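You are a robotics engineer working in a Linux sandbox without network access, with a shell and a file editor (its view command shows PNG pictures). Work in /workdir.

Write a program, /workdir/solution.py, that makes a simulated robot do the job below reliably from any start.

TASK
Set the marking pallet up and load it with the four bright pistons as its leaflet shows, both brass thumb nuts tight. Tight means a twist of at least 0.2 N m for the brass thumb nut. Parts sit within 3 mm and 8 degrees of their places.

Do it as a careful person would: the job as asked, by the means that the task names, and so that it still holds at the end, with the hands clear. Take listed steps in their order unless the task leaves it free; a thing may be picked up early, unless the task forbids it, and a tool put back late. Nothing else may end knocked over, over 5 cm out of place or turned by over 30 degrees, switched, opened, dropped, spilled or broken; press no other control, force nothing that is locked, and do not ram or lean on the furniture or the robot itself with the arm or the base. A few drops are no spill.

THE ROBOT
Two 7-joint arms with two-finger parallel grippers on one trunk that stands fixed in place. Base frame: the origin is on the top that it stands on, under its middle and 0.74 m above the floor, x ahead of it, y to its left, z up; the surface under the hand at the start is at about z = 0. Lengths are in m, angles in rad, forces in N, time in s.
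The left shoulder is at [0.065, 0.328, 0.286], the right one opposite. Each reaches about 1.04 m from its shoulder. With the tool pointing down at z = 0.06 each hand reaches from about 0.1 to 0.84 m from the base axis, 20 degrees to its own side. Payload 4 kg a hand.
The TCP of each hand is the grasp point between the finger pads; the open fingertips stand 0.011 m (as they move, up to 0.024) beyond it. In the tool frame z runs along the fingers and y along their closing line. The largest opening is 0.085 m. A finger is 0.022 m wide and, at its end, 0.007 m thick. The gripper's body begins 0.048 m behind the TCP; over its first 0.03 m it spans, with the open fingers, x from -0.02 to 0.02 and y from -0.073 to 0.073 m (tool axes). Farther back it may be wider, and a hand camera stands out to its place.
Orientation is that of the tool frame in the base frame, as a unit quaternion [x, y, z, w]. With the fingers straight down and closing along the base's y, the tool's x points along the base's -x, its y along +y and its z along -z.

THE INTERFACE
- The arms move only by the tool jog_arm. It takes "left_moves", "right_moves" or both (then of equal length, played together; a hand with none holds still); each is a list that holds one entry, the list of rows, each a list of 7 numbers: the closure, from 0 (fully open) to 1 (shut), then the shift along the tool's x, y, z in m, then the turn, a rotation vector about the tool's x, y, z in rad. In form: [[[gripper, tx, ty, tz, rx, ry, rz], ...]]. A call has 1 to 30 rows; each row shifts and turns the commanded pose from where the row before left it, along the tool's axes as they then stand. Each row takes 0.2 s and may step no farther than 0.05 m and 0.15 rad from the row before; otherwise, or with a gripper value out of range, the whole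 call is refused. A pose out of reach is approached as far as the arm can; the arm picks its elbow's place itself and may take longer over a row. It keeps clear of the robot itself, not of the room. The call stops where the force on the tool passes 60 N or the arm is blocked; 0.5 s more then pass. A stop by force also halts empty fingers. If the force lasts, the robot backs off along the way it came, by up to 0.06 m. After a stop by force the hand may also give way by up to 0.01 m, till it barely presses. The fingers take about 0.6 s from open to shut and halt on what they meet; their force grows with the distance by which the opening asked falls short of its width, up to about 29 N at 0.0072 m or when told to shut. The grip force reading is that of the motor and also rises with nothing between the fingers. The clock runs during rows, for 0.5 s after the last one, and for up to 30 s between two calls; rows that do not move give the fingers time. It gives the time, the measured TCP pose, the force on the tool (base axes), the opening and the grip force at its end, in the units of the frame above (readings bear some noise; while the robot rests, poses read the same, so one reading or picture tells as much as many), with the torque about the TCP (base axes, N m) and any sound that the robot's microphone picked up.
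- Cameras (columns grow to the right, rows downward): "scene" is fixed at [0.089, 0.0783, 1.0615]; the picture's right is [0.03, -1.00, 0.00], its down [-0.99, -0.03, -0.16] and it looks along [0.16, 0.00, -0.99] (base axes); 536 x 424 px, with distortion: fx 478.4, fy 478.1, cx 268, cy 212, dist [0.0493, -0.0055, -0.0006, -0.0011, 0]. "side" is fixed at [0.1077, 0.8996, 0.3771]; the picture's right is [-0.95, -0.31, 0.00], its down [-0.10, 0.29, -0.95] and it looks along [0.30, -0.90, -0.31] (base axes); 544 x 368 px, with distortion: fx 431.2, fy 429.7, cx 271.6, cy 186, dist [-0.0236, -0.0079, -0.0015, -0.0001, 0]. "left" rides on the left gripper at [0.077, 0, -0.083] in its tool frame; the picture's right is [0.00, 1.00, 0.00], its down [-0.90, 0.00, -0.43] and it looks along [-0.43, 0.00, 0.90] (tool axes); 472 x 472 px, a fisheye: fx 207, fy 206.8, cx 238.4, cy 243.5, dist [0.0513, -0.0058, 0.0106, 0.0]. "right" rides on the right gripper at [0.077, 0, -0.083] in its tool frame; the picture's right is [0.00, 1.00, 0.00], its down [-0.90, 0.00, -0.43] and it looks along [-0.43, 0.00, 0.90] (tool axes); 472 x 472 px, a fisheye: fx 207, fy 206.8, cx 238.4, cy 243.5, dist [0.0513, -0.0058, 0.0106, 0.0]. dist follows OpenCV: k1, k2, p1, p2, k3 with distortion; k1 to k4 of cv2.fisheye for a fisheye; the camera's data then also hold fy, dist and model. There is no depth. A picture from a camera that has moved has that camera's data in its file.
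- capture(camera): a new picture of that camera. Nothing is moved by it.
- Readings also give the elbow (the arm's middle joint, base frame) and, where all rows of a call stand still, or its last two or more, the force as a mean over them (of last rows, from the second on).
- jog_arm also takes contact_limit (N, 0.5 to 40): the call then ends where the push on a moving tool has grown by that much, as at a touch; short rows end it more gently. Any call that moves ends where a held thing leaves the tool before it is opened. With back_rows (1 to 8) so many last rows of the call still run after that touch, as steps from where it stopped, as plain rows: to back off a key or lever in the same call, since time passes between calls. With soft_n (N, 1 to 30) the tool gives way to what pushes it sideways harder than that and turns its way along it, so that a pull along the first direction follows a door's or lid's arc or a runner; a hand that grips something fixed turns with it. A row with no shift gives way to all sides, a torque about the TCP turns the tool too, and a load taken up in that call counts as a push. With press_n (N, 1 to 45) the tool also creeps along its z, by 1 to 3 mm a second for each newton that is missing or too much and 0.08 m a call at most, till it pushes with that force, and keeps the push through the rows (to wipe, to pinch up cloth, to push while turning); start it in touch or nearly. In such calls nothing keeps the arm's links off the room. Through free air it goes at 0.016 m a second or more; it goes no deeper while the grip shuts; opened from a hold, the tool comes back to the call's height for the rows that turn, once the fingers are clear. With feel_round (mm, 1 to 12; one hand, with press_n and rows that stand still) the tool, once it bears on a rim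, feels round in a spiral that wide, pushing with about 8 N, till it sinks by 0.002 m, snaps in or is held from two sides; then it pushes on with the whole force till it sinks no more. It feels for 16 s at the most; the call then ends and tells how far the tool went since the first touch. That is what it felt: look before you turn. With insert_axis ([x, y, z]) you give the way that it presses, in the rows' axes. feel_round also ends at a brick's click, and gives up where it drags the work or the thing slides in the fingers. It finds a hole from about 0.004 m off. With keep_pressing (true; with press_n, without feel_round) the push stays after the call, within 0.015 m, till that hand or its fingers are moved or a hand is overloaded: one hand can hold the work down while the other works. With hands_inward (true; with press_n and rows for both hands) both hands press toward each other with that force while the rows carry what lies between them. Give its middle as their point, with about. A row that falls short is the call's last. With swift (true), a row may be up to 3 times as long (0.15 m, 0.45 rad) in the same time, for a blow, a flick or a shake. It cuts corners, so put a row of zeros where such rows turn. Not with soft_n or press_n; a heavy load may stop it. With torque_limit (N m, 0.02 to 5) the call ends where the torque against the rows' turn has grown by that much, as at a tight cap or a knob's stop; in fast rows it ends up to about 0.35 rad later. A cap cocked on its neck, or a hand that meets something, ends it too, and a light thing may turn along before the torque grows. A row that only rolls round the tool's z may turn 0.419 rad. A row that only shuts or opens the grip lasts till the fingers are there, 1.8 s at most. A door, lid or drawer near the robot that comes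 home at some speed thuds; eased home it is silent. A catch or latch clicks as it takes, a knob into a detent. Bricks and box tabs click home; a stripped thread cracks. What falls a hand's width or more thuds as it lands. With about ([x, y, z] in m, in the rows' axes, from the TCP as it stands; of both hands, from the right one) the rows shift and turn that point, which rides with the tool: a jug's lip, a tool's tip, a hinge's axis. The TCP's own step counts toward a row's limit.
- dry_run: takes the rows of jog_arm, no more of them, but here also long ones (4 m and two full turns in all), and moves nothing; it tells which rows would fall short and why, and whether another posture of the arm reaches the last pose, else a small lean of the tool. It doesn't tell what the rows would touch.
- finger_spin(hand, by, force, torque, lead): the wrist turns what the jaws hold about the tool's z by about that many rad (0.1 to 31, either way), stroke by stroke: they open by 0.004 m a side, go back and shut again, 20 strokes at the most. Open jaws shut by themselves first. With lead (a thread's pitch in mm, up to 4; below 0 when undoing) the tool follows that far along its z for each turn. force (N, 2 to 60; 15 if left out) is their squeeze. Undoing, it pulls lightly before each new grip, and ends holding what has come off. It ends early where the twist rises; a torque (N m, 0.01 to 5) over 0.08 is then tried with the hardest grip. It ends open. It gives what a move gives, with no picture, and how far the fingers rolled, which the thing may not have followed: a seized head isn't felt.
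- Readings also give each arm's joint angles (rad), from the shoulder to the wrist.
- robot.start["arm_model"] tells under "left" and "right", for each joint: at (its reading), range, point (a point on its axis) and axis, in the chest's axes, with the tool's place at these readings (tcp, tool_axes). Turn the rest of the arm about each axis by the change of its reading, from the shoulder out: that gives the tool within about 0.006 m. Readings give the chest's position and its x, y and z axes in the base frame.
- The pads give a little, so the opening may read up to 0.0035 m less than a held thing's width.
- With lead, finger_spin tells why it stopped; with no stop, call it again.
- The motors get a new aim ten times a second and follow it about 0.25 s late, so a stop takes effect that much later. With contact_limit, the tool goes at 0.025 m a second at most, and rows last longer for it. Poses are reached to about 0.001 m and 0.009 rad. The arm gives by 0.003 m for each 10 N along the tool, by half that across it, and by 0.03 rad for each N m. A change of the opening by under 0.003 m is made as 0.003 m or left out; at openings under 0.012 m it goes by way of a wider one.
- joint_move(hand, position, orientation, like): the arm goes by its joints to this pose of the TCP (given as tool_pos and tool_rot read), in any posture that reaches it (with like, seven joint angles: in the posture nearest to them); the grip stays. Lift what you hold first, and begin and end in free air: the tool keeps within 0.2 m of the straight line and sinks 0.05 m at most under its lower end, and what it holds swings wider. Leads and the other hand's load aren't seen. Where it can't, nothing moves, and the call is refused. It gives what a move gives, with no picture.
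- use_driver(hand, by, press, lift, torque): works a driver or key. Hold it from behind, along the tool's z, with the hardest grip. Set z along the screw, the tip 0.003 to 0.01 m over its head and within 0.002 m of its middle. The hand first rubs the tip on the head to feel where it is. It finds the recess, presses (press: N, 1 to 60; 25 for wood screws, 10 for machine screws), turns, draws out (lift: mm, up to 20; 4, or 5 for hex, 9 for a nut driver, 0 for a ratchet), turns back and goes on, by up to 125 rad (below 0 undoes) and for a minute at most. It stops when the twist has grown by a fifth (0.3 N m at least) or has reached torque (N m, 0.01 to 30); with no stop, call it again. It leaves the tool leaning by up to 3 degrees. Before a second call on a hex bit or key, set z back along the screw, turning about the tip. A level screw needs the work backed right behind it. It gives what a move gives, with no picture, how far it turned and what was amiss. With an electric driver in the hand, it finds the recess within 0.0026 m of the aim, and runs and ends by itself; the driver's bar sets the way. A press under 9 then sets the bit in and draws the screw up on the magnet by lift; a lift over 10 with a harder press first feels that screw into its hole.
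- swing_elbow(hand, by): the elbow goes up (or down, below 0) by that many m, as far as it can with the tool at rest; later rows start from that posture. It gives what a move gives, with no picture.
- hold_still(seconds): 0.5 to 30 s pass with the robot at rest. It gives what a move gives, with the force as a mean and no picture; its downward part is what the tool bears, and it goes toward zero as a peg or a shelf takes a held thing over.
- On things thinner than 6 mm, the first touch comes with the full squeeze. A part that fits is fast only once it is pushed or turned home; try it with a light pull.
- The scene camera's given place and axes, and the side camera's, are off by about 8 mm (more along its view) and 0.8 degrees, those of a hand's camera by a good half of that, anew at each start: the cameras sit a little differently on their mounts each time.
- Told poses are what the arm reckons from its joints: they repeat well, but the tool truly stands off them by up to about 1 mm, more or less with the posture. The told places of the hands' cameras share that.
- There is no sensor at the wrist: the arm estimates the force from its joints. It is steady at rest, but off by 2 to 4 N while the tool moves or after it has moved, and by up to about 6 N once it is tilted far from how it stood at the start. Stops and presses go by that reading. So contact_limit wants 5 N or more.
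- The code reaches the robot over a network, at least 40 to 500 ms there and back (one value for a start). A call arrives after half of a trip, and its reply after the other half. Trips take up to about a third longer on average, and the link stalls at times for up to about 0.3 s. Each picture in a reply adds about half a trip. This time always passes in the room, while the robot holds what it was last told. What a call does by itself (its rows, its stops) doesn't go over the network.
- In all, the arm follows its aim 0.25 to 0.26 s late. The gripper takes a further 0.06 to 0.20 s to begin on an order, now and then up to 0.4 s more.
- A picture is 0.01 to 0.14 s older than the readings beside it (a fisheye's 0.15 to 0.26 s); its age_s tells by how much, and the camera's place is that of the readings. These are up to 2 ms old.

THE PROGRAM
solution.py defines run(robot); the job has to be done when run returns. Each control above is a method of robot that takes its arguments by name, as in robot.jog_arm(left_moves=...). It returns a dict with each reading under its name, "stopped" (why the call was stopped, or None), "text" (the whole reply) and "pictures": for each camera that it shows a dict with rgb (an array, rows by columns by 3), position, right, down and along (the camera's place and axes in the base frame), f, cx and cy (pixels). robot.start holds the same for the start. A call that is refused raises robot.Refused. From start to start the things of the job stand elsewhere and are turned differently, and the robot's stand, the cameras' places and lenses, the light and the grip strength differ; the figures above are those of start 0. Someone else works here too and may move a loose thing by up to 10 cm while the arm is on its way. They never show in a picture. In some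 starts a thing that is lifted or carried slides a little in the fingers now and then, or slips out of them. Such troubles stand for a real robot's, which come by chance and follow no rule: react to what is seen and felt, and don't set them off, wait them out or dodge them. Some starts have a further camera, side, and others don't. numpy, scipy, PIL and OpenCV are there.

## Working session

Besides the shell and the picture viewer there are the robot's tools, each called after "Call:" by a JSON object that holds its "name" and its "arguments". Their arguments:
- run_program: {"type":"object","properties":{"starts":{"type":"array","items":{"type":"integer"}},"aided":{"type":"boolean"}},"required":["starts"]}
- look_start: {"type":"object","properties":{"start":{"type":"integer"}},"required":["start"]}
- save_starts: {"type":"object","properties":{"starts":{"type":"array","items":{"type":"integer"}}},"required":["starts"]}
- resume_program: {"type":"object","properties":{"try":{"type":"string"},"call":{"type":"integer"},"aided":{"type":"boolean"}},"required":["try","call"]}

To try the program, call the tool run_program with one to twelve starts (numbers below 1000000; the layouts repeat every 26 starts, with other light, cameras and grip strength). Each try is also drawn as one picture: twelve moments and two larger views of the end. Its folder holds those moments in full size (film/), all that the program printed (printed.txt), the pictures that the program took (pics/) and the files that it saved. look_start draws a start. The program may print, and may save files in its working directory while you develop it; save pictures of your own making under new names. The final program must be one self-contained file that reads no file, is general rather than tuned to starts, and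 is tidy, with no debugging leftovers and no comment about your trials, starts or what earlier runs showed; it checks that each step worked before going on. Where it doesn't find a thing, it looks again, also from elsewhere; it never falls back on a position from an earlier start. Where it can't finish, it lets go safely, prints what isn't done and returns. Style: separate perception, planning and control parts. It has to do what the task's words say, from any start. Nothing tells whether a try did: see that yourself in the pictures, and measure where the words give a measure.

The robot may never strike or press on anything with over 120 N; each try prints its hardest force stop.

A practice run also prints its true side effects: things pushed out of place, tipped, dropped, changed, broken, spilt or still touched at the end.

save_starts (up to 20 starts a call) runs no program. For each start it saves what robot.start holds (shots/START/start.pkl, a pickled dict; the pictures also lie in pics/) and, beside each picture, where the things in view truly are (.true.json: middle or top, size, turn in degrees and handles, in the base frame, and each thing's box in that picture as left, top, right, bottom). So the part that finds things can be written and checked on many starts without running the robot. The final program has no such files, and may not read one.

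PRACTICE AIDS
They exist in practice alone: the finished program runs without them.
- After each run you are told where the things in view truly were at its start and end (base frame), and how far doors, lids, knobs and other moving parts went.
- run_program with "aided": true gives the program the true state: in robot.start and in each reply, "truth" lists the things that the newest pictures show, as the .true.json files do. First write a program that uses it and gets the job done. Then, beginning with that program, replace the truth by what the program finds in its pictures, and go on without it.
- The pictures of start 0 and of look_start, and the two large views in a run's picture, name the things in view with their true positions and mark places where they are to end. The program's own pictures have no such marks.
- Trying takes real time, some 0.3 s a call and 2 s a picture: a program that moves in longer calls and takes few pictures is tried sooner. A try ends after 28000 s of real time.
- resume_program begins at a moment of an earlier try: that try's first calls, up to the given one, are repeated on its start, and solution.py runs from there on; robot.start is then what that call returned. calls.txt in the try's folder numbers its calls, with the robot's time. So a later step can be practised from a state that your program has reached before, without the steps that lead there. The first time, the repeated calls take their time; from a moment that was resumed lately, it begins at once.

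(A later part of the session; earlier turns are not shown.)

```bash
cd /workdir; cat > dev/brief.sh <<'EOF'
#!/bin/bash
# very brief log: picks, drops, troubles
grep -v "^  #\|^     \|== PUT\|== STATE\|== INSPECT\|^  File\|^    \|== SPIN\|== mount\|== SURVEY" runs/$1/printed.txt | sed 's/== //; s/ yaw / y/; s/ tilt / t/; s/ sc / s/; s/ gr [0-9.]*//' | cut -c1-${2:-130} | uniq -c | sed 's/^ *1 //'
EOF
chmod +x dev/brief.sh; for s in 0 3; do echo "--- $s"; dev/brief.sh 025_start$s | head -90; done
```

```text
--- 0
PICK blue spigot (174.3 359.2 10.4) y161.1 t1.5 s0.91 L left cost 4.3 pitch 30 goal 3.2s
DROP blue spigot (181.8 339.3 109.0) y158.0 t10.0
the blue spigot slipped out of the fingers
PICK blue spigot (152.6 112.8 10.0) y-122.6 t0.0 s0.87 S left cost 1.1 pitch 8 goal 0.5s
PICK blue spigot (176.6 337.7 12.0) y156.6 t26.2 s0.84 L right cost 5.1 pitch 30 goal 13.6s
PICK red spigot (309.5 365.0 20.0) y-1.0 t0.0 s0.92 S right cost 2.8 pitch 15 goal 3.0s
DROP red spigot (318.5 361.8 30.2) y0.2 t1.6
PICK red spigot (486.4 126.2 10.8) y-174.0 t12.4 s0.89 L right cost 0.6 pitch 0 goal 0.1s
PICK index pin (417.7 -142.7 16.0) y-0.0 t0.0 s1.06 S right cost 0.6 pitch 0 goal 1.4s
DROP index pin (400.9 -111.9 120.4) y-1.4 t3.1
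the index pin slipped out of the fingers
PICK index pin (147.9 205.0 16.0) y0.3 t0.0 s1.05 S right cost 0.7 pitch 0 goal 1.2s
PICK index pin (413.0 -113.2 6.9) y86.6 t90.0 s0.99 S right cost 6.8 pitch 60 goal 1.4s
PICK index pin (283.8 439.0 20.0) y-1.1 t0.0 s0.96 S right cost 1.7 pitch 22 goal 2.8s
DROP index pin (289.1 414.6 124.8) y3.1 t5.6
the index pin slipped out of the fingers
PICK index pin (410.6 431.0 16.0) y-2.3 t0.0 s0.97 S right cost 2.7 pitch 22 goal 2.6s
PICK index pin (239.5 441.2 7.8) y-119.3 t70.0 s0.79 S left cost 11.2 pitch 90 STAGE 29.9s
the index pin is not where it was seen
PICK index pin (240.6 440.6 6.8) y-118.8 t90.0 s0.88 S left cost 15.6 pitch 120 STAGE 13.1s
PICK index pin (550.3 341.0 7.6) y-179.0 t92.5 s0.82 L left cost 6.7 pitch 30 goal 1.0s
PICK wide piston (208.1 -114.1 -0.0) y10.3 t0.0 s1.07 S bore 1.8 left cost 0.3 pitch 0 goal 0.6s
DROP wide piston (219.7 -116.8 96.7) y3.1 t2.2
the wide piston slipped out of the fingers
PICK wide piston (431.2 -243.0 30.0) y104.1 t90.7 s0.98 L bore -0.0 left cost 6.6 pitch 60 goal 2.8s
the wide piston is not where it was seen
PICK wide piston (147.9 -10.3 -0.0) y-8.0 t0.0 s0.98 S bore 0.6 left cost 0.7 pitch 0 goal 0.5s
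PICK wide piston (476.0 -231.7 29.8) y-96.1 t90.0 s0.84 L bore 13.2 left cost 4.8 pitch 50 goal 4.9s
the wide piston is not where it was seen
found no wide piston
PICK wide piston (475.9 -231.6 25.7) y-75.9 t90.0 s0.80 S bore 0.0 left cost 4.9 pitch 50 goal 4.4s
the wide piston is not where it was seen
      2 found no way to bring the wide piston to its place
PICK wide piston (349.5 -615.5 52.1) y148.1 t159.1 s0.73 L bore 0.0 right cost 16.2 pitch 150 STAGE 31.8s
the wide piston is not where it was seen
      4 found no way to bring the wide piston to its place
GIVE UP wide piston
PICK narrow piston (332.5 -125.6 -0.0) y-68.6 t0.0 s1.10 S bore 4.2 right cost 0.3 pitch 0 goal 0.6s
DROP narrow piston (335.7 -101.5 102.9) y-68.9 t3.0
the narrow piston slipped out of the fingers
PICK narrow piston (165.2 -240.9 0.0) y-57.5 t0.0 s0.92 S bore 4.3 right cost 1.7 pitch 22 goal 1.1s
PICK narrow piston (436.6 -237.0 22.7) y157.2 t91.5 s0.88 L bore 0.0 right cost 7.7 pitch 60 goal 1.1s
the narrow piston is not where it was seen
PICK narrow piston (438.3 -244.9 34.0) y119.3 t93.4 s0.68 L bore 12.9 right cost 8.2 pitch 90 STAGE 46.5s
the narrow piston is not where it was seen
PICK narrow piston (326.6 -59.8 21.7) y-67.8 t90.0 s0.96 S bore 1.5 right cost 5.2 pitch 50 goal 5.2s
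the narrow piston is not where it was seen
CRASH
Traceback (most recent call last):
Refused: it found no way there; nothing moved

The above exception was the direct cause of the following exception:

Traceback (most recent call last):
<run_path>.Trouble: the robot refused joint_move: it found no way there; nothing moved

During handling of the above exception, another exception occurred:

Traceback (most recent call last):
Refused: it found no way there; nothing moved

The above exception was the direct cause of the following exception:

Traceback (most recent call last):
<run_path>.Trouble: the robot refused joint_move: it found no way there; nothing moved

During handling of the above exception, another exception occurred:

Traceback (most recent call last):
Refused: it found no way there; nothing moved

The above exception was the direct cause of the following exception:

Traceback (most recent call last):
<run_path>.Trouble: the robot refused joint_move: it found no way there; nothing moved

During handling of the above exception, another exception occurred:

Traceback (most recent call last):
Refused: it found no way there; nothing moved

The above exception was the direct cause of the following exception:

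Traceback (most recent call last):
<run_path>.Trouble: the robot refused joint_move: it found no way there; nothing moved

During handling of the above exception, another exception occurred:

Traceback (most recent call last):
Refused: it found no way there; nothing moved
--- 3
PICK blue spigot (274.1 816.3 20.0) y-2.9 t0.0 s0.91 S left cost 0.4 pitch 0 goal 0.9s
DROP blue spigot (273.6 786.8 122.6) y-3.1 t10.4
the blue spigot slipped out of the fingers
PICK blue spigot (208.6 917.1 20.0) y-2.5 t0.0 s0.90 S left cost 0.4 pitch 0 goal 0.0s
PICK blue spigot (285.3 762.5 31.5) y-3.0 t38.3 s0.70 L left cost 2.6 pitch 0 goal 2.7s
PICK red spigot (279.4 913.3 20.0) y-2.8 t0.0 s0.96 S left cost 0.4 pitch 0 goal 0.9s
DROP red spigot (277.0 877.5 115.4) y-11.7 t1.2
the red spigot slipped out of the fingers
PICK red spigot (95.8 825.9 10.5) y11.2 t12.0 s0.96 L left cost 0.5 pitch 0 goal 0.0s
PICK red spigot (283.7 868.4 30.7) y-10.2 t9.3 s0.71 L left cost 0.4 pitch 0 goal 0.0s
the red spigot is not where it was seen
PICK red spigot (281.8 868.7 30.9) y-6.9 t30.0 s0.90 L left cost 1.1 pitch 0 goal 0.1s
PICK index pin (137.1 960.0 16.0) y1.1 t0.0 s1.11 S left cost 0.7 pitch 0 goal 2.0s
DROP index pin (146.7 942.4 128.3) y4.4 t3.9
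the index pin slipped out of the fingers
PICK index pin (35.8 847.2 16.0) y0.4 t0.0 s1.05 S left cost 0.5 pitch 0 goal 0.6s
PICK index pin (128.5 702.1 16.0) y0.3 t0.0 s0.99 S left cost 0.5 pitch 0 goal 1.0s
DROP index pin (141.9 685.3 128.2) y4.9 t2.5
the index pin slipped out of the fingers
PICK index pin (141.6 684.5 16.0) y0.3 t0.0 s0.86 S left cost 0.7 pitch 0 goal 1.2s
PICK index pin (135.5 861.1 6.8) y66.4 t90.0 s0.83 S left cost 6.9 pitch 60 goal 0.7s
PICK index pin (560.8 881.6 16.0) y0.1 t0.0 s0.82 S left cost 4.8 pitch 30 goal 6.8s
PICK wide piston (162.1 271.6 0.0) y-92.1 t0.0 s1.08 S bore -0.0 left cost 3.6 pitch 30 goal 7.2s
DROP wide piston (172.2 300.7 112.5) y-96.0 t6.9
the wide piston slipped out of the fingers
PICK wide piston (118.2 621.6 -0.0) y-71.8 t0.0 s0.98 S bore 6.0 left cost 0.4 pitch 0 goal 0.1s
PICK wide piston (200.5 283.8 25.7) y-105.6 t90.0 s0.77 S bore 0.3 left cost 9.8 pitch 120 STAGE 36.8s
the wide piston is not where it was seen
PICK wide piston (199.6 284.9 25.7) y-107.6 t90.0 s0.67 S bore 0.0 left cost 9.9 pitch 120 STAGE 36.8s
the wide piston is not where it was seen
PICK wide piston (199.8 284.2 25.7) y-108.4 t90.0 s0.68 S bore 0.0 left cost 10.9 pitch 120 STAGE 41.5s
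the wide piston is not where it was seen
PICK wide piston (199.2 284.9 25.7) y-119.2 t90.0 s0.66 S bore 0.0 left cost 10.7 pitch 120 STAGE 42.0s
the wide piston is not where it was seen
PICK wide piston (199.6 284.6 25.7) y-109.9 t90.0 s0.67 S bore 0.0 left cost 15.0 pitch 120 STAGE 50.1s
the wide piston is not where it was seen
      2 found no way to bring the wide piston to its place
found no way to bring the narrow piston to its place
PICK wide piston (199.3 284.9 25.7) y-117.7 t90.0 s0.68 S bore 0.0 left cost 15.1 pitch 150 STAGE 47.0s
PICK wide piston (137.4 770.1 25.8) y-92.0 t89.6 s0.66 L bore -0.0 left cost 3.7 pitch 40 goal 0.3s
the wide piston is not where it was seen
GIVE UP wide piston
PICK narrow piston (126.2 422.9 -0.0) y7.5 t0.0 s1.08 S bore 17.5 left cost 2.9 pitch 30 goal 4.7s
DROP narrow piston (138.4 428.8 101.6) y-1.5 t4.1
the narrow piston slipped out of the fingers
PICK narrow piston (112.5 514.1 -0.0) y-36.3 t0.0 s0.91 S bore 2.7 left cost 1.3 pitch 15 goal 2.9s
PICK narrow piston (244.4 -39.0 23.4) y-179.7 t92.7 s0.67 L bore -0.0 left cost 12.4 pitch 90 STAGE 41.2s
the narrow piston is not where it was seen
PICK narrow piston (243.8 -39.5 21.7) y-178.8 t90.0 s0.71 S bore -0.0 left cost 8.5 pitch 72 goal 45.5s
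the narrow piston is not where it was seen
PICK narrow piston (261.9 -85.9 21.7) y-88.6 t90.0 s0.65 S bore -0.0 left cost 6.8 pitch 30 goal 9.7s
CRASH
Traceback (most recent call last):
Refused: it found no way there; nothing moved

The above exception was the direct cause of the following exception:

Traceback (most recent call last):
<run_path>.Trouble: the robot refused joint_move: it found no way there; nothing moved

During handling of the above exception, another exception occurred:

Traceback (most recent call last):
Refused: it found no way there; nothing moved

The above exception was the direct cause of the following exception:

Traceback (most recent call last):
<run_path>.Trouble: the robot refused joint_move: it found no way there; nothing moved

During handling of the above exception, another exception occurred:

Traceback (most recent call last):
Refused: it found no way there; nothing moved

The above exception was the direct cause of the following exception:

Traceback (most recent call last):
<run_path>.Trouble: the robot refused joint_move: it found no way there; nothing moved

During handling of the above exception, another exception occurred:

Traceback (most recent call last):
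Refused: it found no way there; nothing moved

The above exception was the direct cause of the following exception:

Traceback (most recent call last):
<run_path>.Trouble: the robot refused joint_move: it found no way there; nothing moved
```

```bash
cd /workdir && for s in 1 7; do echo "--- $s"; dev/brief.sh 025_start$s | head -90; done
```

```text
--- 1
PICK blue spigot (184.3 596.1 10.0) y-69.4 t0.0 s0.96 S left cost 0.8 pitch 0 goal 1.3s
DROP blue spigot (210.8 552.9 118.1) y-69.5 t1.8
the blue spigot slipped out of the fingers
PICK blue spigot (212.1 553.9 14.4) y-68.8 t15.1 s0.89 L left cost 2.1 pitch 8 goal 2.9s
PICK blue spigot (340.0 448.9 20.0) y-0.7 t0.0 s0.87 S left cost 0.7 pitch 0 goal 0.1s
PICK red spigot (270.2 450.1 20.0) y-0.8 t0.0 s0.99 S left cost 0.9 pitch 8 goal 1.0s
DROP red spigot (271.0 447.4 101.4) y-0.5 t5.6
the red spigot slipped out of the fingers
PICK red spigot (149.7 504.0 11.1) y-33.0 t12.1 s0.96 L left cost 5.8 pitch 22 goal 8.3s
PICK red spigot (287.4 433.3 31.0) y-33.3 t31.4 s0.80 L left cost 1.0 pitch 0 goal 0.0s
PICK index pin (189.7 391.8 16.0) y0.0 t0.0 s1.06 S left cost 2.1 pitch 22 goal 6.7s
DROP index pin (218.9 366.0 118.9) y2.8 t10.2
the index pin slipped out of the fingers
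PICK index pin (489.8 348.0 16.0) y-0.2 t0.0 s1.06 S left cost 0.6 pitch 0 goal 1.1s
PICK index pin (147.9 309.1 16.0) y0.0 t0.0 s0.97 S left cost 3.0 pitch 30 goal 3.0s
DROP index pin (164.9 297.6 118.8) y-1.5 t2.2
the index pin slipped out of the fingers
PICK index pin (229.0 368.3 6.8) y-71.9 t90.0 s1.03 S left cost 13.9 pitch 120 STAGE 16.8s
PICK index pin (570.0 568.7 16.0) y-0.1 t0.0 s0.96 S left cost 0.9 pitch 0 goal 1.9s
PICK index pin (325.1 65.6 7.0) y-45.2 t90.9 s0.84 L left cost 6.7 pitch 60 goal 0.6s
PICK index pin (156.5 315.3 6.8) y-161.4 t90.0 s0.78 S right cost 14.5 pitch 120 STAGE 11.8s
PICK index pin (314.2 66.0 7.4) y45.0 t91.5 s0.86 L right cost 6.4 pitch 30 goal 1.1s
PICK wide piston (229.5 46.9 -0.0) y-47.8 t0.0 s0.94 S bore 8.9 right cost 0.4 pitch 0 goal 0.7s
DROP wide piston (248.5 72.3 95.5) y-50.8 t3.0
the wide piston slipped out of the fingers
PICK wide piston (248.4 76.1 0.0) y-46.9 t0.0 s1.07 S bore 1.2 right cost 0.3 pitch 0 goal 0.1s
PICK wide piston (101.6 37.6 -0.0) y75.9 t0.0 s0.92 S bore 9.6 right cost 1.2 pitch 8 goal 1.4s
PICK narrow piston (145.5 163.3 -0.0) y39.7 t0.0 s1.05 S bore 12.0 right cost 0.3 pitch 0 goal 0.7s
DROP narrow piston (151.1 161.3 100.0) y37.2 t2.8
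the narrow piston slipped out of the fingers
PICK narrow piston (172.1 -52.9 0.0) y-9.2 t0.0 s0.98 S bore 8.5 right cost 0.4 pitch 8 goal 0.3s
PICK narrow piston (195.3 175.1 0.0) y38.0 t0.0 s1.03 S bore 1.7 right cost 0.5 pitch 8 goal 0.5s
PICK key (474.9 428.2 20.0) y87.7 t0.0 s0.98 S right cost 3.1 pitch 30 goal 1.4s
DROP key (459.2 407.9 44.2) y94.4 t4.3
the key slipped out of the fingers
     10 found no way to bring the key to its place
GIVE UP key
PICK spacer sleeve (453.7 555.3 20.0) y-0.9 t0.0 s0.99 S left cost 0.3 pitch 0 goal 4.5s
DROP spacer sleeve (453.5 543.3 112.5) y3.7 t3.3
the spacer sleeve slipped out of the fingers
PICK spacer sleeve (453.0 507.1 20.0) y-1.0 t0.0 s1.02 S left cost 0.2 pitch 0 goal 0.1s
PICK spacer sleeve (454.1 542.5 20.0) y-0.1 t0.0 s0.93 S left cost 0.3 pitch 0 goal 0.1s
the spacer sleeve slipped out of the fingers
PICK spacer sleeve (455.2 541.0 32.1) y108.9 t73.5 s0.83 L left cost 12.5 pitch 50 goal 42.3s
PICK mask plate (457.8 21.4 0.0) y90.0 t0.0 s1.00 S left cost 0.4 pitch 0 goal 0.8s
DROP mask plate (452.3 35.2 109.8) y86.4 t3.9
the mask plate slipped out of the fingers
PICK mask plate (452.0 35.4 -0.0) y86.6 t0.0 s0.91 S left cost 0.3 pitch 0 goal 0.0s
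PICK thumb nut (502.0 554.6 20.0) y0.6 t0.0 s1.02 S left cost 0.5 pitch 0 goal 0.7s
DROP thumb nut (500.1 544.7 103.3) y5.0 t12.4
the thumb nut slipped out of the fingers
PICK thumb nut (501.2 499.2 20.0) y-0.3 t0.0 s1.05 S left cost 0.5 pitch 0 goal 0.3s
TWIST 0.440
PICK thumb nut (541.3 526.7 -5.1) y-92.1 t3.4 s0.76 L left cost 2.2 pitch 0 goal 1.3s
the thumb nut slipped out of the fingers
PICK thumb nut (549.6 510.5 -0.0) y-0.1 t0.0 s0.86 S left cost 1.5 pitch 0 goal 1.0s
the thumb nut is not where it was seen
      8 found no way to bring the thumb nut to its place
GIVE UP thumb nut
The pallet is set up and loaded; both nuts are tight.
real 1621 s cpu 501 s calls 872
--- 7
PICK blue spigot (61.2 210.9 10.1) y-83.9 t0.4 s0.83 L left cost 3.2 pitch 22 goal 1.7s
DROP blue spigot (85.4 196.5 122.6) y-93.7 t2.1
the blue spigot slipped out of the fingers
     12 found no way to bring the blue spigot to its place
GIVE UP blue spigot
Not done: 2 x red spigot, 4 x index pin, 2 x wide piston, 2 x narrow piston, 1 x key, 2 x spacer sleeve, 1 x mask plate, 2 x thumb
real 343 s cpu 176 s calls 155
```

```bash
cd /workdir && wc -l src/* && cat src/00_head.py src/10_geometry.py src/15_solid.py src/20_chain.py src/25_hand.py
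```

```text
    18 src/00_head.py
   101 src/10_geometry.py
   160 src/15_solid.py
    95 src/20_chain.py
    47 src/25_hand.py
   155 src/30_parts.py
   137 src/40_camera.py
   136 src/45_fit.py
    14 src/47_calibrate.py
   121 src/50_layout.py
   150 src/55_detect.py
    55 src/56_ground.py
   399 src/58_scene.py
   127 src/60_space.py
   289 src/65_planner.py
   151 src/70_arm.py
   163 src/75_scout.py
   299 src/80_handler.py
    79 src/90_job.py
  2696 total
"""Sets the marking pallet up and loads it as its leaflet shows.

The leaflet's order: spigots, index pins, pistons, key, spacer sleeves, mask plate, thumb nuts.
The file has four layers: models of the robot and the parts, perception, planning and control.
"""

import contextlib
import copy
import functools
import itertools
import math
from dataclasses import dataclass, field

import cv2
import numpy as np
from scipy import ndimage
from scipy.sparse.csgraph import dijkstra
from scipy.spatial.transform import Rotation
# ======================================================================================
# Geometry
# ======================================================================================

MM = 0.001
X, Y, Z = np.eye(3)
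TOOL_DOWN = np.diag([-1.0, 1.0, -1.0])


def unit(v):
    v = np.asarray(v, float)
    return v / np.maximum(np.linalg.norm(v, axis=-1, keepdims=True), 1e-12)


def norm(v):
    return np.linalg.norm(v, axis=-1)


def wrap(angle, period=2 * np.pi):
    return (angle + period / 2) % period - period / 2


def turn(axis, angle):
    """Rotation matrices about one unit axis by any array of angles."""
    k = np.array([[0, -axis[2], axis[1]], [axis[2], 0, -axis[0]], [-axis[1], axis[0], 0.0]])
    angle = np.asarray(angle, float)[..., None, None]
    return np.eye(3) + np.sin(angle) * k + (1 - np.cos(angle)) * (k @ k)


def rotation(rotvec):
    return Rotation.from_rotvec(rotvec).as_matrix()


def rotvec(matrix):
    return Rotation.from_matrix(matrix).as_rotvec()


def pose(position=(0, 0, 0), matrix=None):
    """Homogeneous transforms; arrays of positions or matrices give arrays of them."""
    position = np.asarray(position, float)
    matrix = np.eye(3) if matrix is None else np.asarray(matrix, float)
    out = np.zeros(np.broadcast_shapes(position.shape[:-1], matrix.shape[:-2]) + (4, 4))
    out[..., :3, :3], out[..., :3, 3], out[..., 3, 3] = matrix, position, 1
    return out


def flat_pose(x, y, z, yaw=0.0):
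    return pose((x, y, z), turn(Z, yaw))


def inverse(frame):
    back = np.swapaxes(frame[..., :3, :3], -1, -2)
    return pose(-np.einsum("...ij,...j->...i", back, frame[..., :3, 3]), back)


def apply(frame, points):
    """Points (n, 3) carried by one transform or by each of an array of them."""
    points = np.asarray(points, float)
    if frame.ndim == 2:
        return points @ frame[:3, :3].T + frame[:3, 3]
    return points @ np.swapaxes(frame[..., :3, :3], -1, -2) + frame[..., None, :3, 3]


def shifted(frame, offset):
    out = frame.copy()
    out[..., :3, 3] += offset
    return out


def turned(frame, matrix, about):
    """A pose after a rotation, given in base axes, about a point."""
    about = np.asarray(about, float)
    return pose(about - matrix @ about, matrix) @ frame


def between(a, b, share):
    """Poses on the straight way from a to b."""
    share = np.asarray(share, float)[..., None]
    spin = rotation(share * rotvec(a[:3, :3].T @ b[:3, :3]))
    return pose(a[:3, 3] + share * (b[:3, 3] - a[:3, 3]), a[:3, :3] @ spin)


def gap(a, b):
    """Distance and angle between two poses."""
    return norm(a[:3, 3] - b[:3, 3]), norm(rotvec(a[:3, :3].T @ b[:3, :3]))


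def yaw_of(frame):
    return math.atan2(frame[1, 0] - frame[0, 1], frame[0, 0] + frame[1, 1])


def tilt_of(frame):
    return np.arccos(np.clip(frame[..., 2, 2], -1, 1))


def swing(a, b):
    """The shortest rotation that takes direction a to direction b."""
    axis = np.cross(a, b)
    if norm(axis) < 1e-9:
        axis = np.cross(a, X if abs(a[0]) < 0.9 else Y) * 1e-9
    return turn(unit(axis), math.atan2(norm(axis), float(np.dot(a, b))))
@dataclass
class Solid:
    """A body made of blocks and rods, each with its own axes; a rod lies along its own z."""

    centre: np.ndarray = field(default_factory=lambda: np.zeros((0, 3)))
    axes: np.ndarray = field(default_factory=lambda: np.zeros((0, 3, 3)))
    half: np.ndarray = field(default_factory=lambda: np.zeros((0, 3)))
    round: np.ndarray = field(default_factory=lambda: np.zeros(0, bool))

    def __len__(self):
        return len(self.half)

    def __add__(self, other):
        return Solid(*(np.concatenate(p) for p in zip(vars(self).values(), vars(other).values())))

    def __getitem__(self, which):
        return Solid(*(values[which] for values in vars(self).values()))

    def moved(self, frame):
        return Solid(apply(frame, self.centre), frame[:3, :3] @ self.axes, self.half, self.round)

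    def grown(self, margin):
        return Solid(self.centre, self.axes, self.half + margin, self.round)

    def around(self, points, margin):
        """The pieces that may come within a margin of any of the points."""
        points = points.reshape(-1, 3)
        extent = np.einsum("nij,nj->ni", np.abs(self.axes), self.half) + margin
        return self[((self.centre + extent > points.min(axis=0))
                     & (self.centre - extent < points.max(axis=0))).all(axis=1)]

    def _local(self, points):
        """The three coordinates of the points in each piece's own axes."""
        return [points @ self.axes[:, :, i].T - np.sum(self.centre * self.axes[:, :, i], axis=1)
                for i in range(3)]

    def distances(self, points):
        """Signed distance of each point from each piece."""
        x, y, z = (np.abs(c) for c in self._local(points))
        x = np.where(self.round, np.sqrt(x * x + y * y), x) - self.half[:, 0]
        y = np.where(self.round, -1.0, y - self.half[:, 1])
        z = z - self.half[:, 2]
        outside = np.sqrt(np.maximum(x, 0) ** 2 + np.maximum(y, 0) ** 2 + np.maximum(z, 0) ** 2)
        return outside + np.minimum(np.maximum(np.maximum(x, y), z), 0)

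    def distance(self, points):
        return in_batches(lambda some: self.distances(some).min(axis=-1, initial=1.0), points, len(self))

    def entry(self, eye, points):
        """Where the ray from the eye through each point first enters: 1 is at the point."""
        return in_batches(lambda some: self._entry(eye, some), points, len(self))

    def _entry(self, eye, points):
        start = self._local(np.asarray(eye, float))
        way = [np.where(np.abs(c - s) < 1e-12, 1e-12, c - s)
               for c, s in zip(self._local(points), start)]
        first, last = 0.0, np.inf
        for s, w, half in zip(start, way, self.half.T):
            a, b = (-half - s) / w, (half - s) / w
            first, last = np.maximum(first, np.minimum(a, b)), np.minimum(last, np.maximum(a, b))
        square = way[0] ** 2 + way[1] ** 2
        middle = -(start[0] * way[0] + start[1] * way[1]) / square
        spread = middle ** 2 - (start[0] ** 2 + start[1] ** 2 - self.half[:, 0] ** 2) / square
        root = np.where(self.round, np.where(spread < 0, -1, np.sqrt(np.abs(spread))), np.inf)
        first, last = np.maximum(first, middle - root), np.minimum(last, middle + root)
        return np.where(first < last, first, np.inf).min(axis=-1, initial=np.inf)

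    def hull(self):
        """Points round both ends of each piece."""
        angle = np.arange(16) * np.pi / 8
        ring = np.stack([np.cos(angle), np.sin(angle)], axis=-1)
        ring = np.where(self.round[:, None, None], ring, ring / np.abs(ring).max(axis=1)[:, None])
        ends = [np.concatenate([ring, np.full((len(self), 16, 1), end)], axis=-1) for end in (-1, 1)]
        local = np.concatenate(ends, axis=1) * self.half[:, None]
        return local @ np.swapaxes(self.axes, 1, 2) + self.centre[:, None]

    def balls(self, grain):
        """Balls (x, y, z, radius) that fill the pieces; none is smaller than the grain."""
        out = [np.zeros((0, 4))]
        for centre, axes, half, is_round in zip(*vars(self).values()):
            radius = max(half.min(), grain)
            reach = np.maximum(half - np.minimum(radius, np.maximum(half.min(), 0.6 * grain)), 0)
            steps = [np.linspace(-r, r, 1 + math.ceil(1.4 * r / radius)) for r in reach]
            points = np.stack(np.meshgrid(*steps), axis=-1).reshape(-1, 3)
            if is_round:
                points[:, :2] *= np.minimum(1, reach[0] / (norm(points[:, :2]) + 1e-9))[:, None]
            out.append(np.column_stack([points @ axes.T + centre, np.full(len(points), radius)]))
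        return np.concatenate(out)

    def creases(self, spacing):
        """Points along all sharp edges, and the edges' directions there."""
        points, tangents = [np.zeros((0, 3))], [np.zeros((0, 3))]
        for centre, axes, half, is_round in zip(*vars(self).values()):
            if is_round:
                edges = [circle(half[0], end * half[2] * Z, Z, spacing) for end in (-1, 1)]
            else:
                edges = [line(np.roll([-1, a, b], i) * half, np.roll([1, a, b], i) * half, spacing)
                         for i in range(3) for a in (-1, 1) for b in (-1, 1)]
            points += [p @ axes.T + centre for p, _ in edges]
            tangents += [t @ axes.T for _, t in edges]
        return np.concatenate(points), np.concatenate(tangents)

    def flanks(self, eye, spacing):
        """Points and directions along the lines where the eye's rays graze the rods."""
        edges = [(np.zeros((0, 3)), np.zeros((0, 3)))]
        for centre, axes, half, _ in zip(*vars(self[self.round]).values()):
            x, y, _ = (eye - centre) @ axes
            if math.hypot(x, y) > 1.05 * half[0]:
                for side in (-1, 1):
                    angle = math.atan2(y, x) + side * math.acos(half[0] / math.hypot(x, y))
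                    foot = centre + half[0] * axes @ [math.cos(angle), math.sin(angle), 0]
                    edges.append(line(foot - half[2] * axes[:, 2], foot + half[2] * axes[:, 2], spacing))
        return tuple(np.concatenate(values) for values in zip(*edges))


def in_batches(function, points, pieces):
    """One value for each point, worked out for so many at a time that little memory is needed."""
    points = np.asarray(points, float)
    flat = points.reshape(-1, 3)
    batches = np.array_split(flat, 1 + len(flat) * pieces // 20000)
    return np.concatenate([function(batch) for batch in batches]).reshape(points.shape[:-1])[()]


def circle(radius, centre, normal, spacing):
    angle = np.linspace(0, 2 * np.pi, max(12, int(2 * np.pi * radius / spacing)), endpoint=False)
    outward = turn(Z, angle)[:, :, 0] @ swing(Z, normal).T
    return centre + radius * outward, np.cross(normal, outward)


def line(a, b, spacing):
    count = max(1, int(norm(b - a) / spacing))
    share = (np.arange(count)[:, None] + 0.5) / count
    return a + share * (b - a), np.tile(unit(b - a), (count, 1))


def piece(centre, half, is_round=False, axes=None):
    axes = np.eye(3) if axes is None else axes
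    return Solid(np.array([centre], float), axes[None], np.array([half], float), np.array([is_round]))


def block(x, y, z):
    """A block from its extents along the three axes, in mm."""
    low, high = np.array([x, y, z], float).T * MM
    return piece((low + high) / 2, (high - low) / 2)


def rod(diameter, z, x=0.0, y=0.0):
    """An upright rod from its diameter and its extent in height, in mm."""
    return piece(np.array([x, y, sum(z) / 2]) * MM,
                 np.array([diameter, diameter, z[1] - z[0]]) * MM / 2, True)


def bar(a, b, radius):
    """A rod from one point to another, in m."""
    a, b = np.asarray(a, float), np.asarray(b, float)
    return piece((a + b) / 2, (radius, radius, norm(b - a) / 2), True, swing(Z, unit(b - a)))


def joined(solids):
    return sum(solids, Solid())
# ======================================================================================
# Model of the robot
# ======================================================================================


class Chain:
    """Kinematics of one seven-joint arm, for whole arrays of postures at once."""

    def __init__(self, model, chest):
        points = np.array(model["point"] + [model["tcp"]], float)
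        axes = unit(model["axis"])
        tool = np.array(model["tool_axes"], float).T
        for i in range(6, -1, -1):
            back = turn(axes[i], -model["at"][i])
            points[i + 1:] = (points[i + 1:] - points[i]) @ back.T + points[i]
            axes[i + 1:] = axes[i + 1:] @ back.T
            tool = back @ tool
        points += chest
        self.points, self.axes = points[:7], np.round(axes)
        self.home = pose(points[7], np.round(tool))
        self.low, self.high = np.array(model["range"], float).T
        self.sense = self.axes.sum(axis=1)
        self.shoulder = np.array([*points[0, :2], points[1, 2]])
        self.upper, self.fore, self.hand = np.diff(points[[1, 3, 5, 7], 2])

    def links(self, q):
        frame, out = np.eye(4), []
        for i in range(7):
            spin = turn(self.axes[i], q[..., i])
            frame = frame @ pose(self.points[i] - spin @ self.points[i], spin)
            out.append(frame)
        return out

    def tool(self, q):
        return self.links(q)[-1] @ self.home

    def joints(self, q):
        """Shoulder, elbow and wrist centres and the tool's pose."""
        links = self.links(q)
        places = [apply(links[i], [[*self.shoulder[:2], self.points[i, 2]]])[..., 0, :]
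                  for i in (1, 3, 5)]
        return (*places, links[-1] @ self.home)

    def refine(self, q, goal, rounds=5):
        """The least change of posture that brings the tool to its goal, and what is left over."""
        for i in range(rounds + 1):
            links = self.links(q)
            tool = links[-1] @ self.home
            spin = 0.5 * np.cross(tool[..., :3, :3], goal[..., :3, :3], axis=-2).sum(axis=-1)
            miss = np.concatenate([goal[..., :3, 3] - tool[..., :3, 3], 0.3 * spin], axis=-1)
            if i == rounds:
                return q, norm(miss)
            columns = []
            for link, axis, point in zip(links, self.axes, self.points):
                axis = link[..., :3, :3] @ axis
                lever = tool[..., :3, 3] - link[..., :3, :3] @ point - link[..., :3, 3]
                columns.append(np.concatenate([np.cross(axis, lever), 0.3 * axis], axis=-1))
            jacobian = np.stack(columns, axis=-1)
            back = np.swapaxes(jacobian, -1, -2)
            step = back @ np.linalg.solve(jacobian @ back + 2e-5 * np.eye(6), miss[..., None])
            q = q + np.clip(step[..., 0], -0.3, 0.3)

    def solve(self, goal, swivel):
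        """Postures with the elbow swivelled out of the upright plane, and whether they exist."""
        reach = goal[..., :3, 3] - self.hand * goal[..., :3, 2] - self.shoulder
        span, along = norm(reach), unit(reach)
        aside = unit(np.cross(Z, along))
        up = np.cross(along, aside)
        cosine = (self.upper ** 2 + span ** 2 - self.fore ** 2) / (2 * self.upper * span)
        lift = np.arccos(np.clip(cosine, -1, 0.9999))[..., None]
        swivel = np.asarray(swivel, float)[..., None]
        upper = along * np.cos(lift) + np.sin(lift) * (up * np.cos(swivel) + aside * np.sin(swivel))
        fore = unit(reach - self.upper * upper)
        lean = np.where(np.sum(upper * along * [1, 1, 0], axis=-1) < 0, -1.0, 1.0)
        a1, a2 = self._polar(upper, lean)
        frame = turn(Z, a1) @ turn(Y, a2)
        a3, a4 = self._polar(np.einsum("...ji,...j->...i", frame, fore), 1.0)
        frame = frame @ turn(Z, a3) @ turn(Y, a4)
        rest = np.swapaxes(frame, -1, -2) @ goal[..., :3, :3] @ self.home[:3, :3].T
        a5, a6 = self._polar(rest[..., 2], np.where(rest[..., 0, 2] < 0, -1.0, 1.0))
        rest = np.swapaxes(turn(Z, a5) @ turn(Y, a6), -1, -2) @ rest
        a7 = np.arctan2(rest[..., 1, 0], rest[..., 0, 0])
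        q = np.stack([a1, a2, a3, a4, a5, a6, a7], axis=-1) * self.sense
        q, miss = self.refine(q, goal, 2)
        q = wrap(q)
        return q, (miss < 1.5 * MM) & (cosine < 1)

    @staticmethod
    def _polar(direction, sign):
        x, y, z = np.moveaxis(direction, -1, 0)
        return np.arctan2(sign * y, sign * x), sign * np.arccos(np.clip(z, -1, 1))

    def slack(self, q):
        """How far each joint is from its nearer limit."""
        return np.minimum(q - self.low, self.high - q)
FULL_OPENING = 0.0853
PAD_WIDTH, PAD_LENGTH = 0.022, 0.0375
HAND_CAMERA = np.array([0.077, 0.0, -0.083])


def fingertip(opening):
    """How far the fingertips stand beyond the TCP; they move on an arc as they shut."""
    return math.sqrt(0.0575 ** 2 - (0.037 - (FULL_OPENING - opening) / 2) ** 2) - 0.033


def hand_solid(opening):
    """The fingers, their links and the palm, in the tool's axes."""
    inner, tip = opening / 2 / MM, fingertip(opening) / MM
    shut = 0.8 * (1 - opening / FULL_OPENING)
    crank = (30.6 + 31.7 * math.cos(shut - 0.12), -83.5 + 31.7 * math.sin(shut - 0.12))
    heel, knuckle = (inner + 7.5, tip - 44.5), (inner + 25.5, tip - 51)
    links = [((13.2, -77.5), heel, 19.5), (heel, knuckle, 14), ((inner + 9, tip - 32), knuckle, 8),
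             (knuckle, crank, 14), ((30.6, -83.5), crank, 14)]
    finger = (block((-11, 11), (inner, inner + 7), (tip - 37.5, tip))
              + block((-8.5, 8.5), (inner + 7, inner + 14), (tip - 45, tip - 5)))
    for a, b, half_width in links:
        a, b = np.array([0, *a]) * MM, np.array([0, *b]) * MM
        finger += piece((a + b) / 2, (half_width * MM, 6 * MM, norm(b - a) / 2 + 5 * MM),
                        axes=turn(X, math.atan2(a[1] - b[1], b[2] - a[2])))
    palm = (block((-20, 20), (-24, 24), (-80, -53.5)) + block((-30, 30), (-40, 40), (-100, -72))
            + rod(78, (-150, -84)))
    return finger + finger.moved(flat_pose(0, 0, 0, np.pi)) + palm


def camera_mounts():
    """The hand's camera on its bracket and the wrist's own sensor head, in the tool's axes."""
    return (block((64, 96), (-15, 15), (-102, -72)) + block((30, 80), (-8, 8), (-125, -100))
            + block((30, 85), (-50, 50), (-175, -140)))


def stand_solid(chains):
    """What never moves of the robot: the camera boom and the columns of the arms."""
    boom = (rod(104, (0, 60)) + block((-140, 62), (-32, 32), (55, 115))
            + bar((-0.11, 0, 0.1), (-0.3, 0, 0.72), 0.035) + bar((-0.3, 0, 0.72), (0.0, 0, 0.92), 0.05))
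    return boom + joined(bar(c.shoulder * [1, 1, 0], c.shoulder + 0.05 * Z, 0.049) for c in chains)


def arm_solid(chain, q):
    """The links of one arm, from the shoulder to the back of the hand."""
    shoulder, elbow, wrist, tool = chain.joints(q)
    links = [(shoulder, elbow, 0.058), (elbow, wrist, 0.052), (wrist, apply(tool, -0.19 * Z), 0.046)]
    return joined(bar(a - unit(b - a) * r, b + unit(b - a) * r, r) for a, b, r in links)
```

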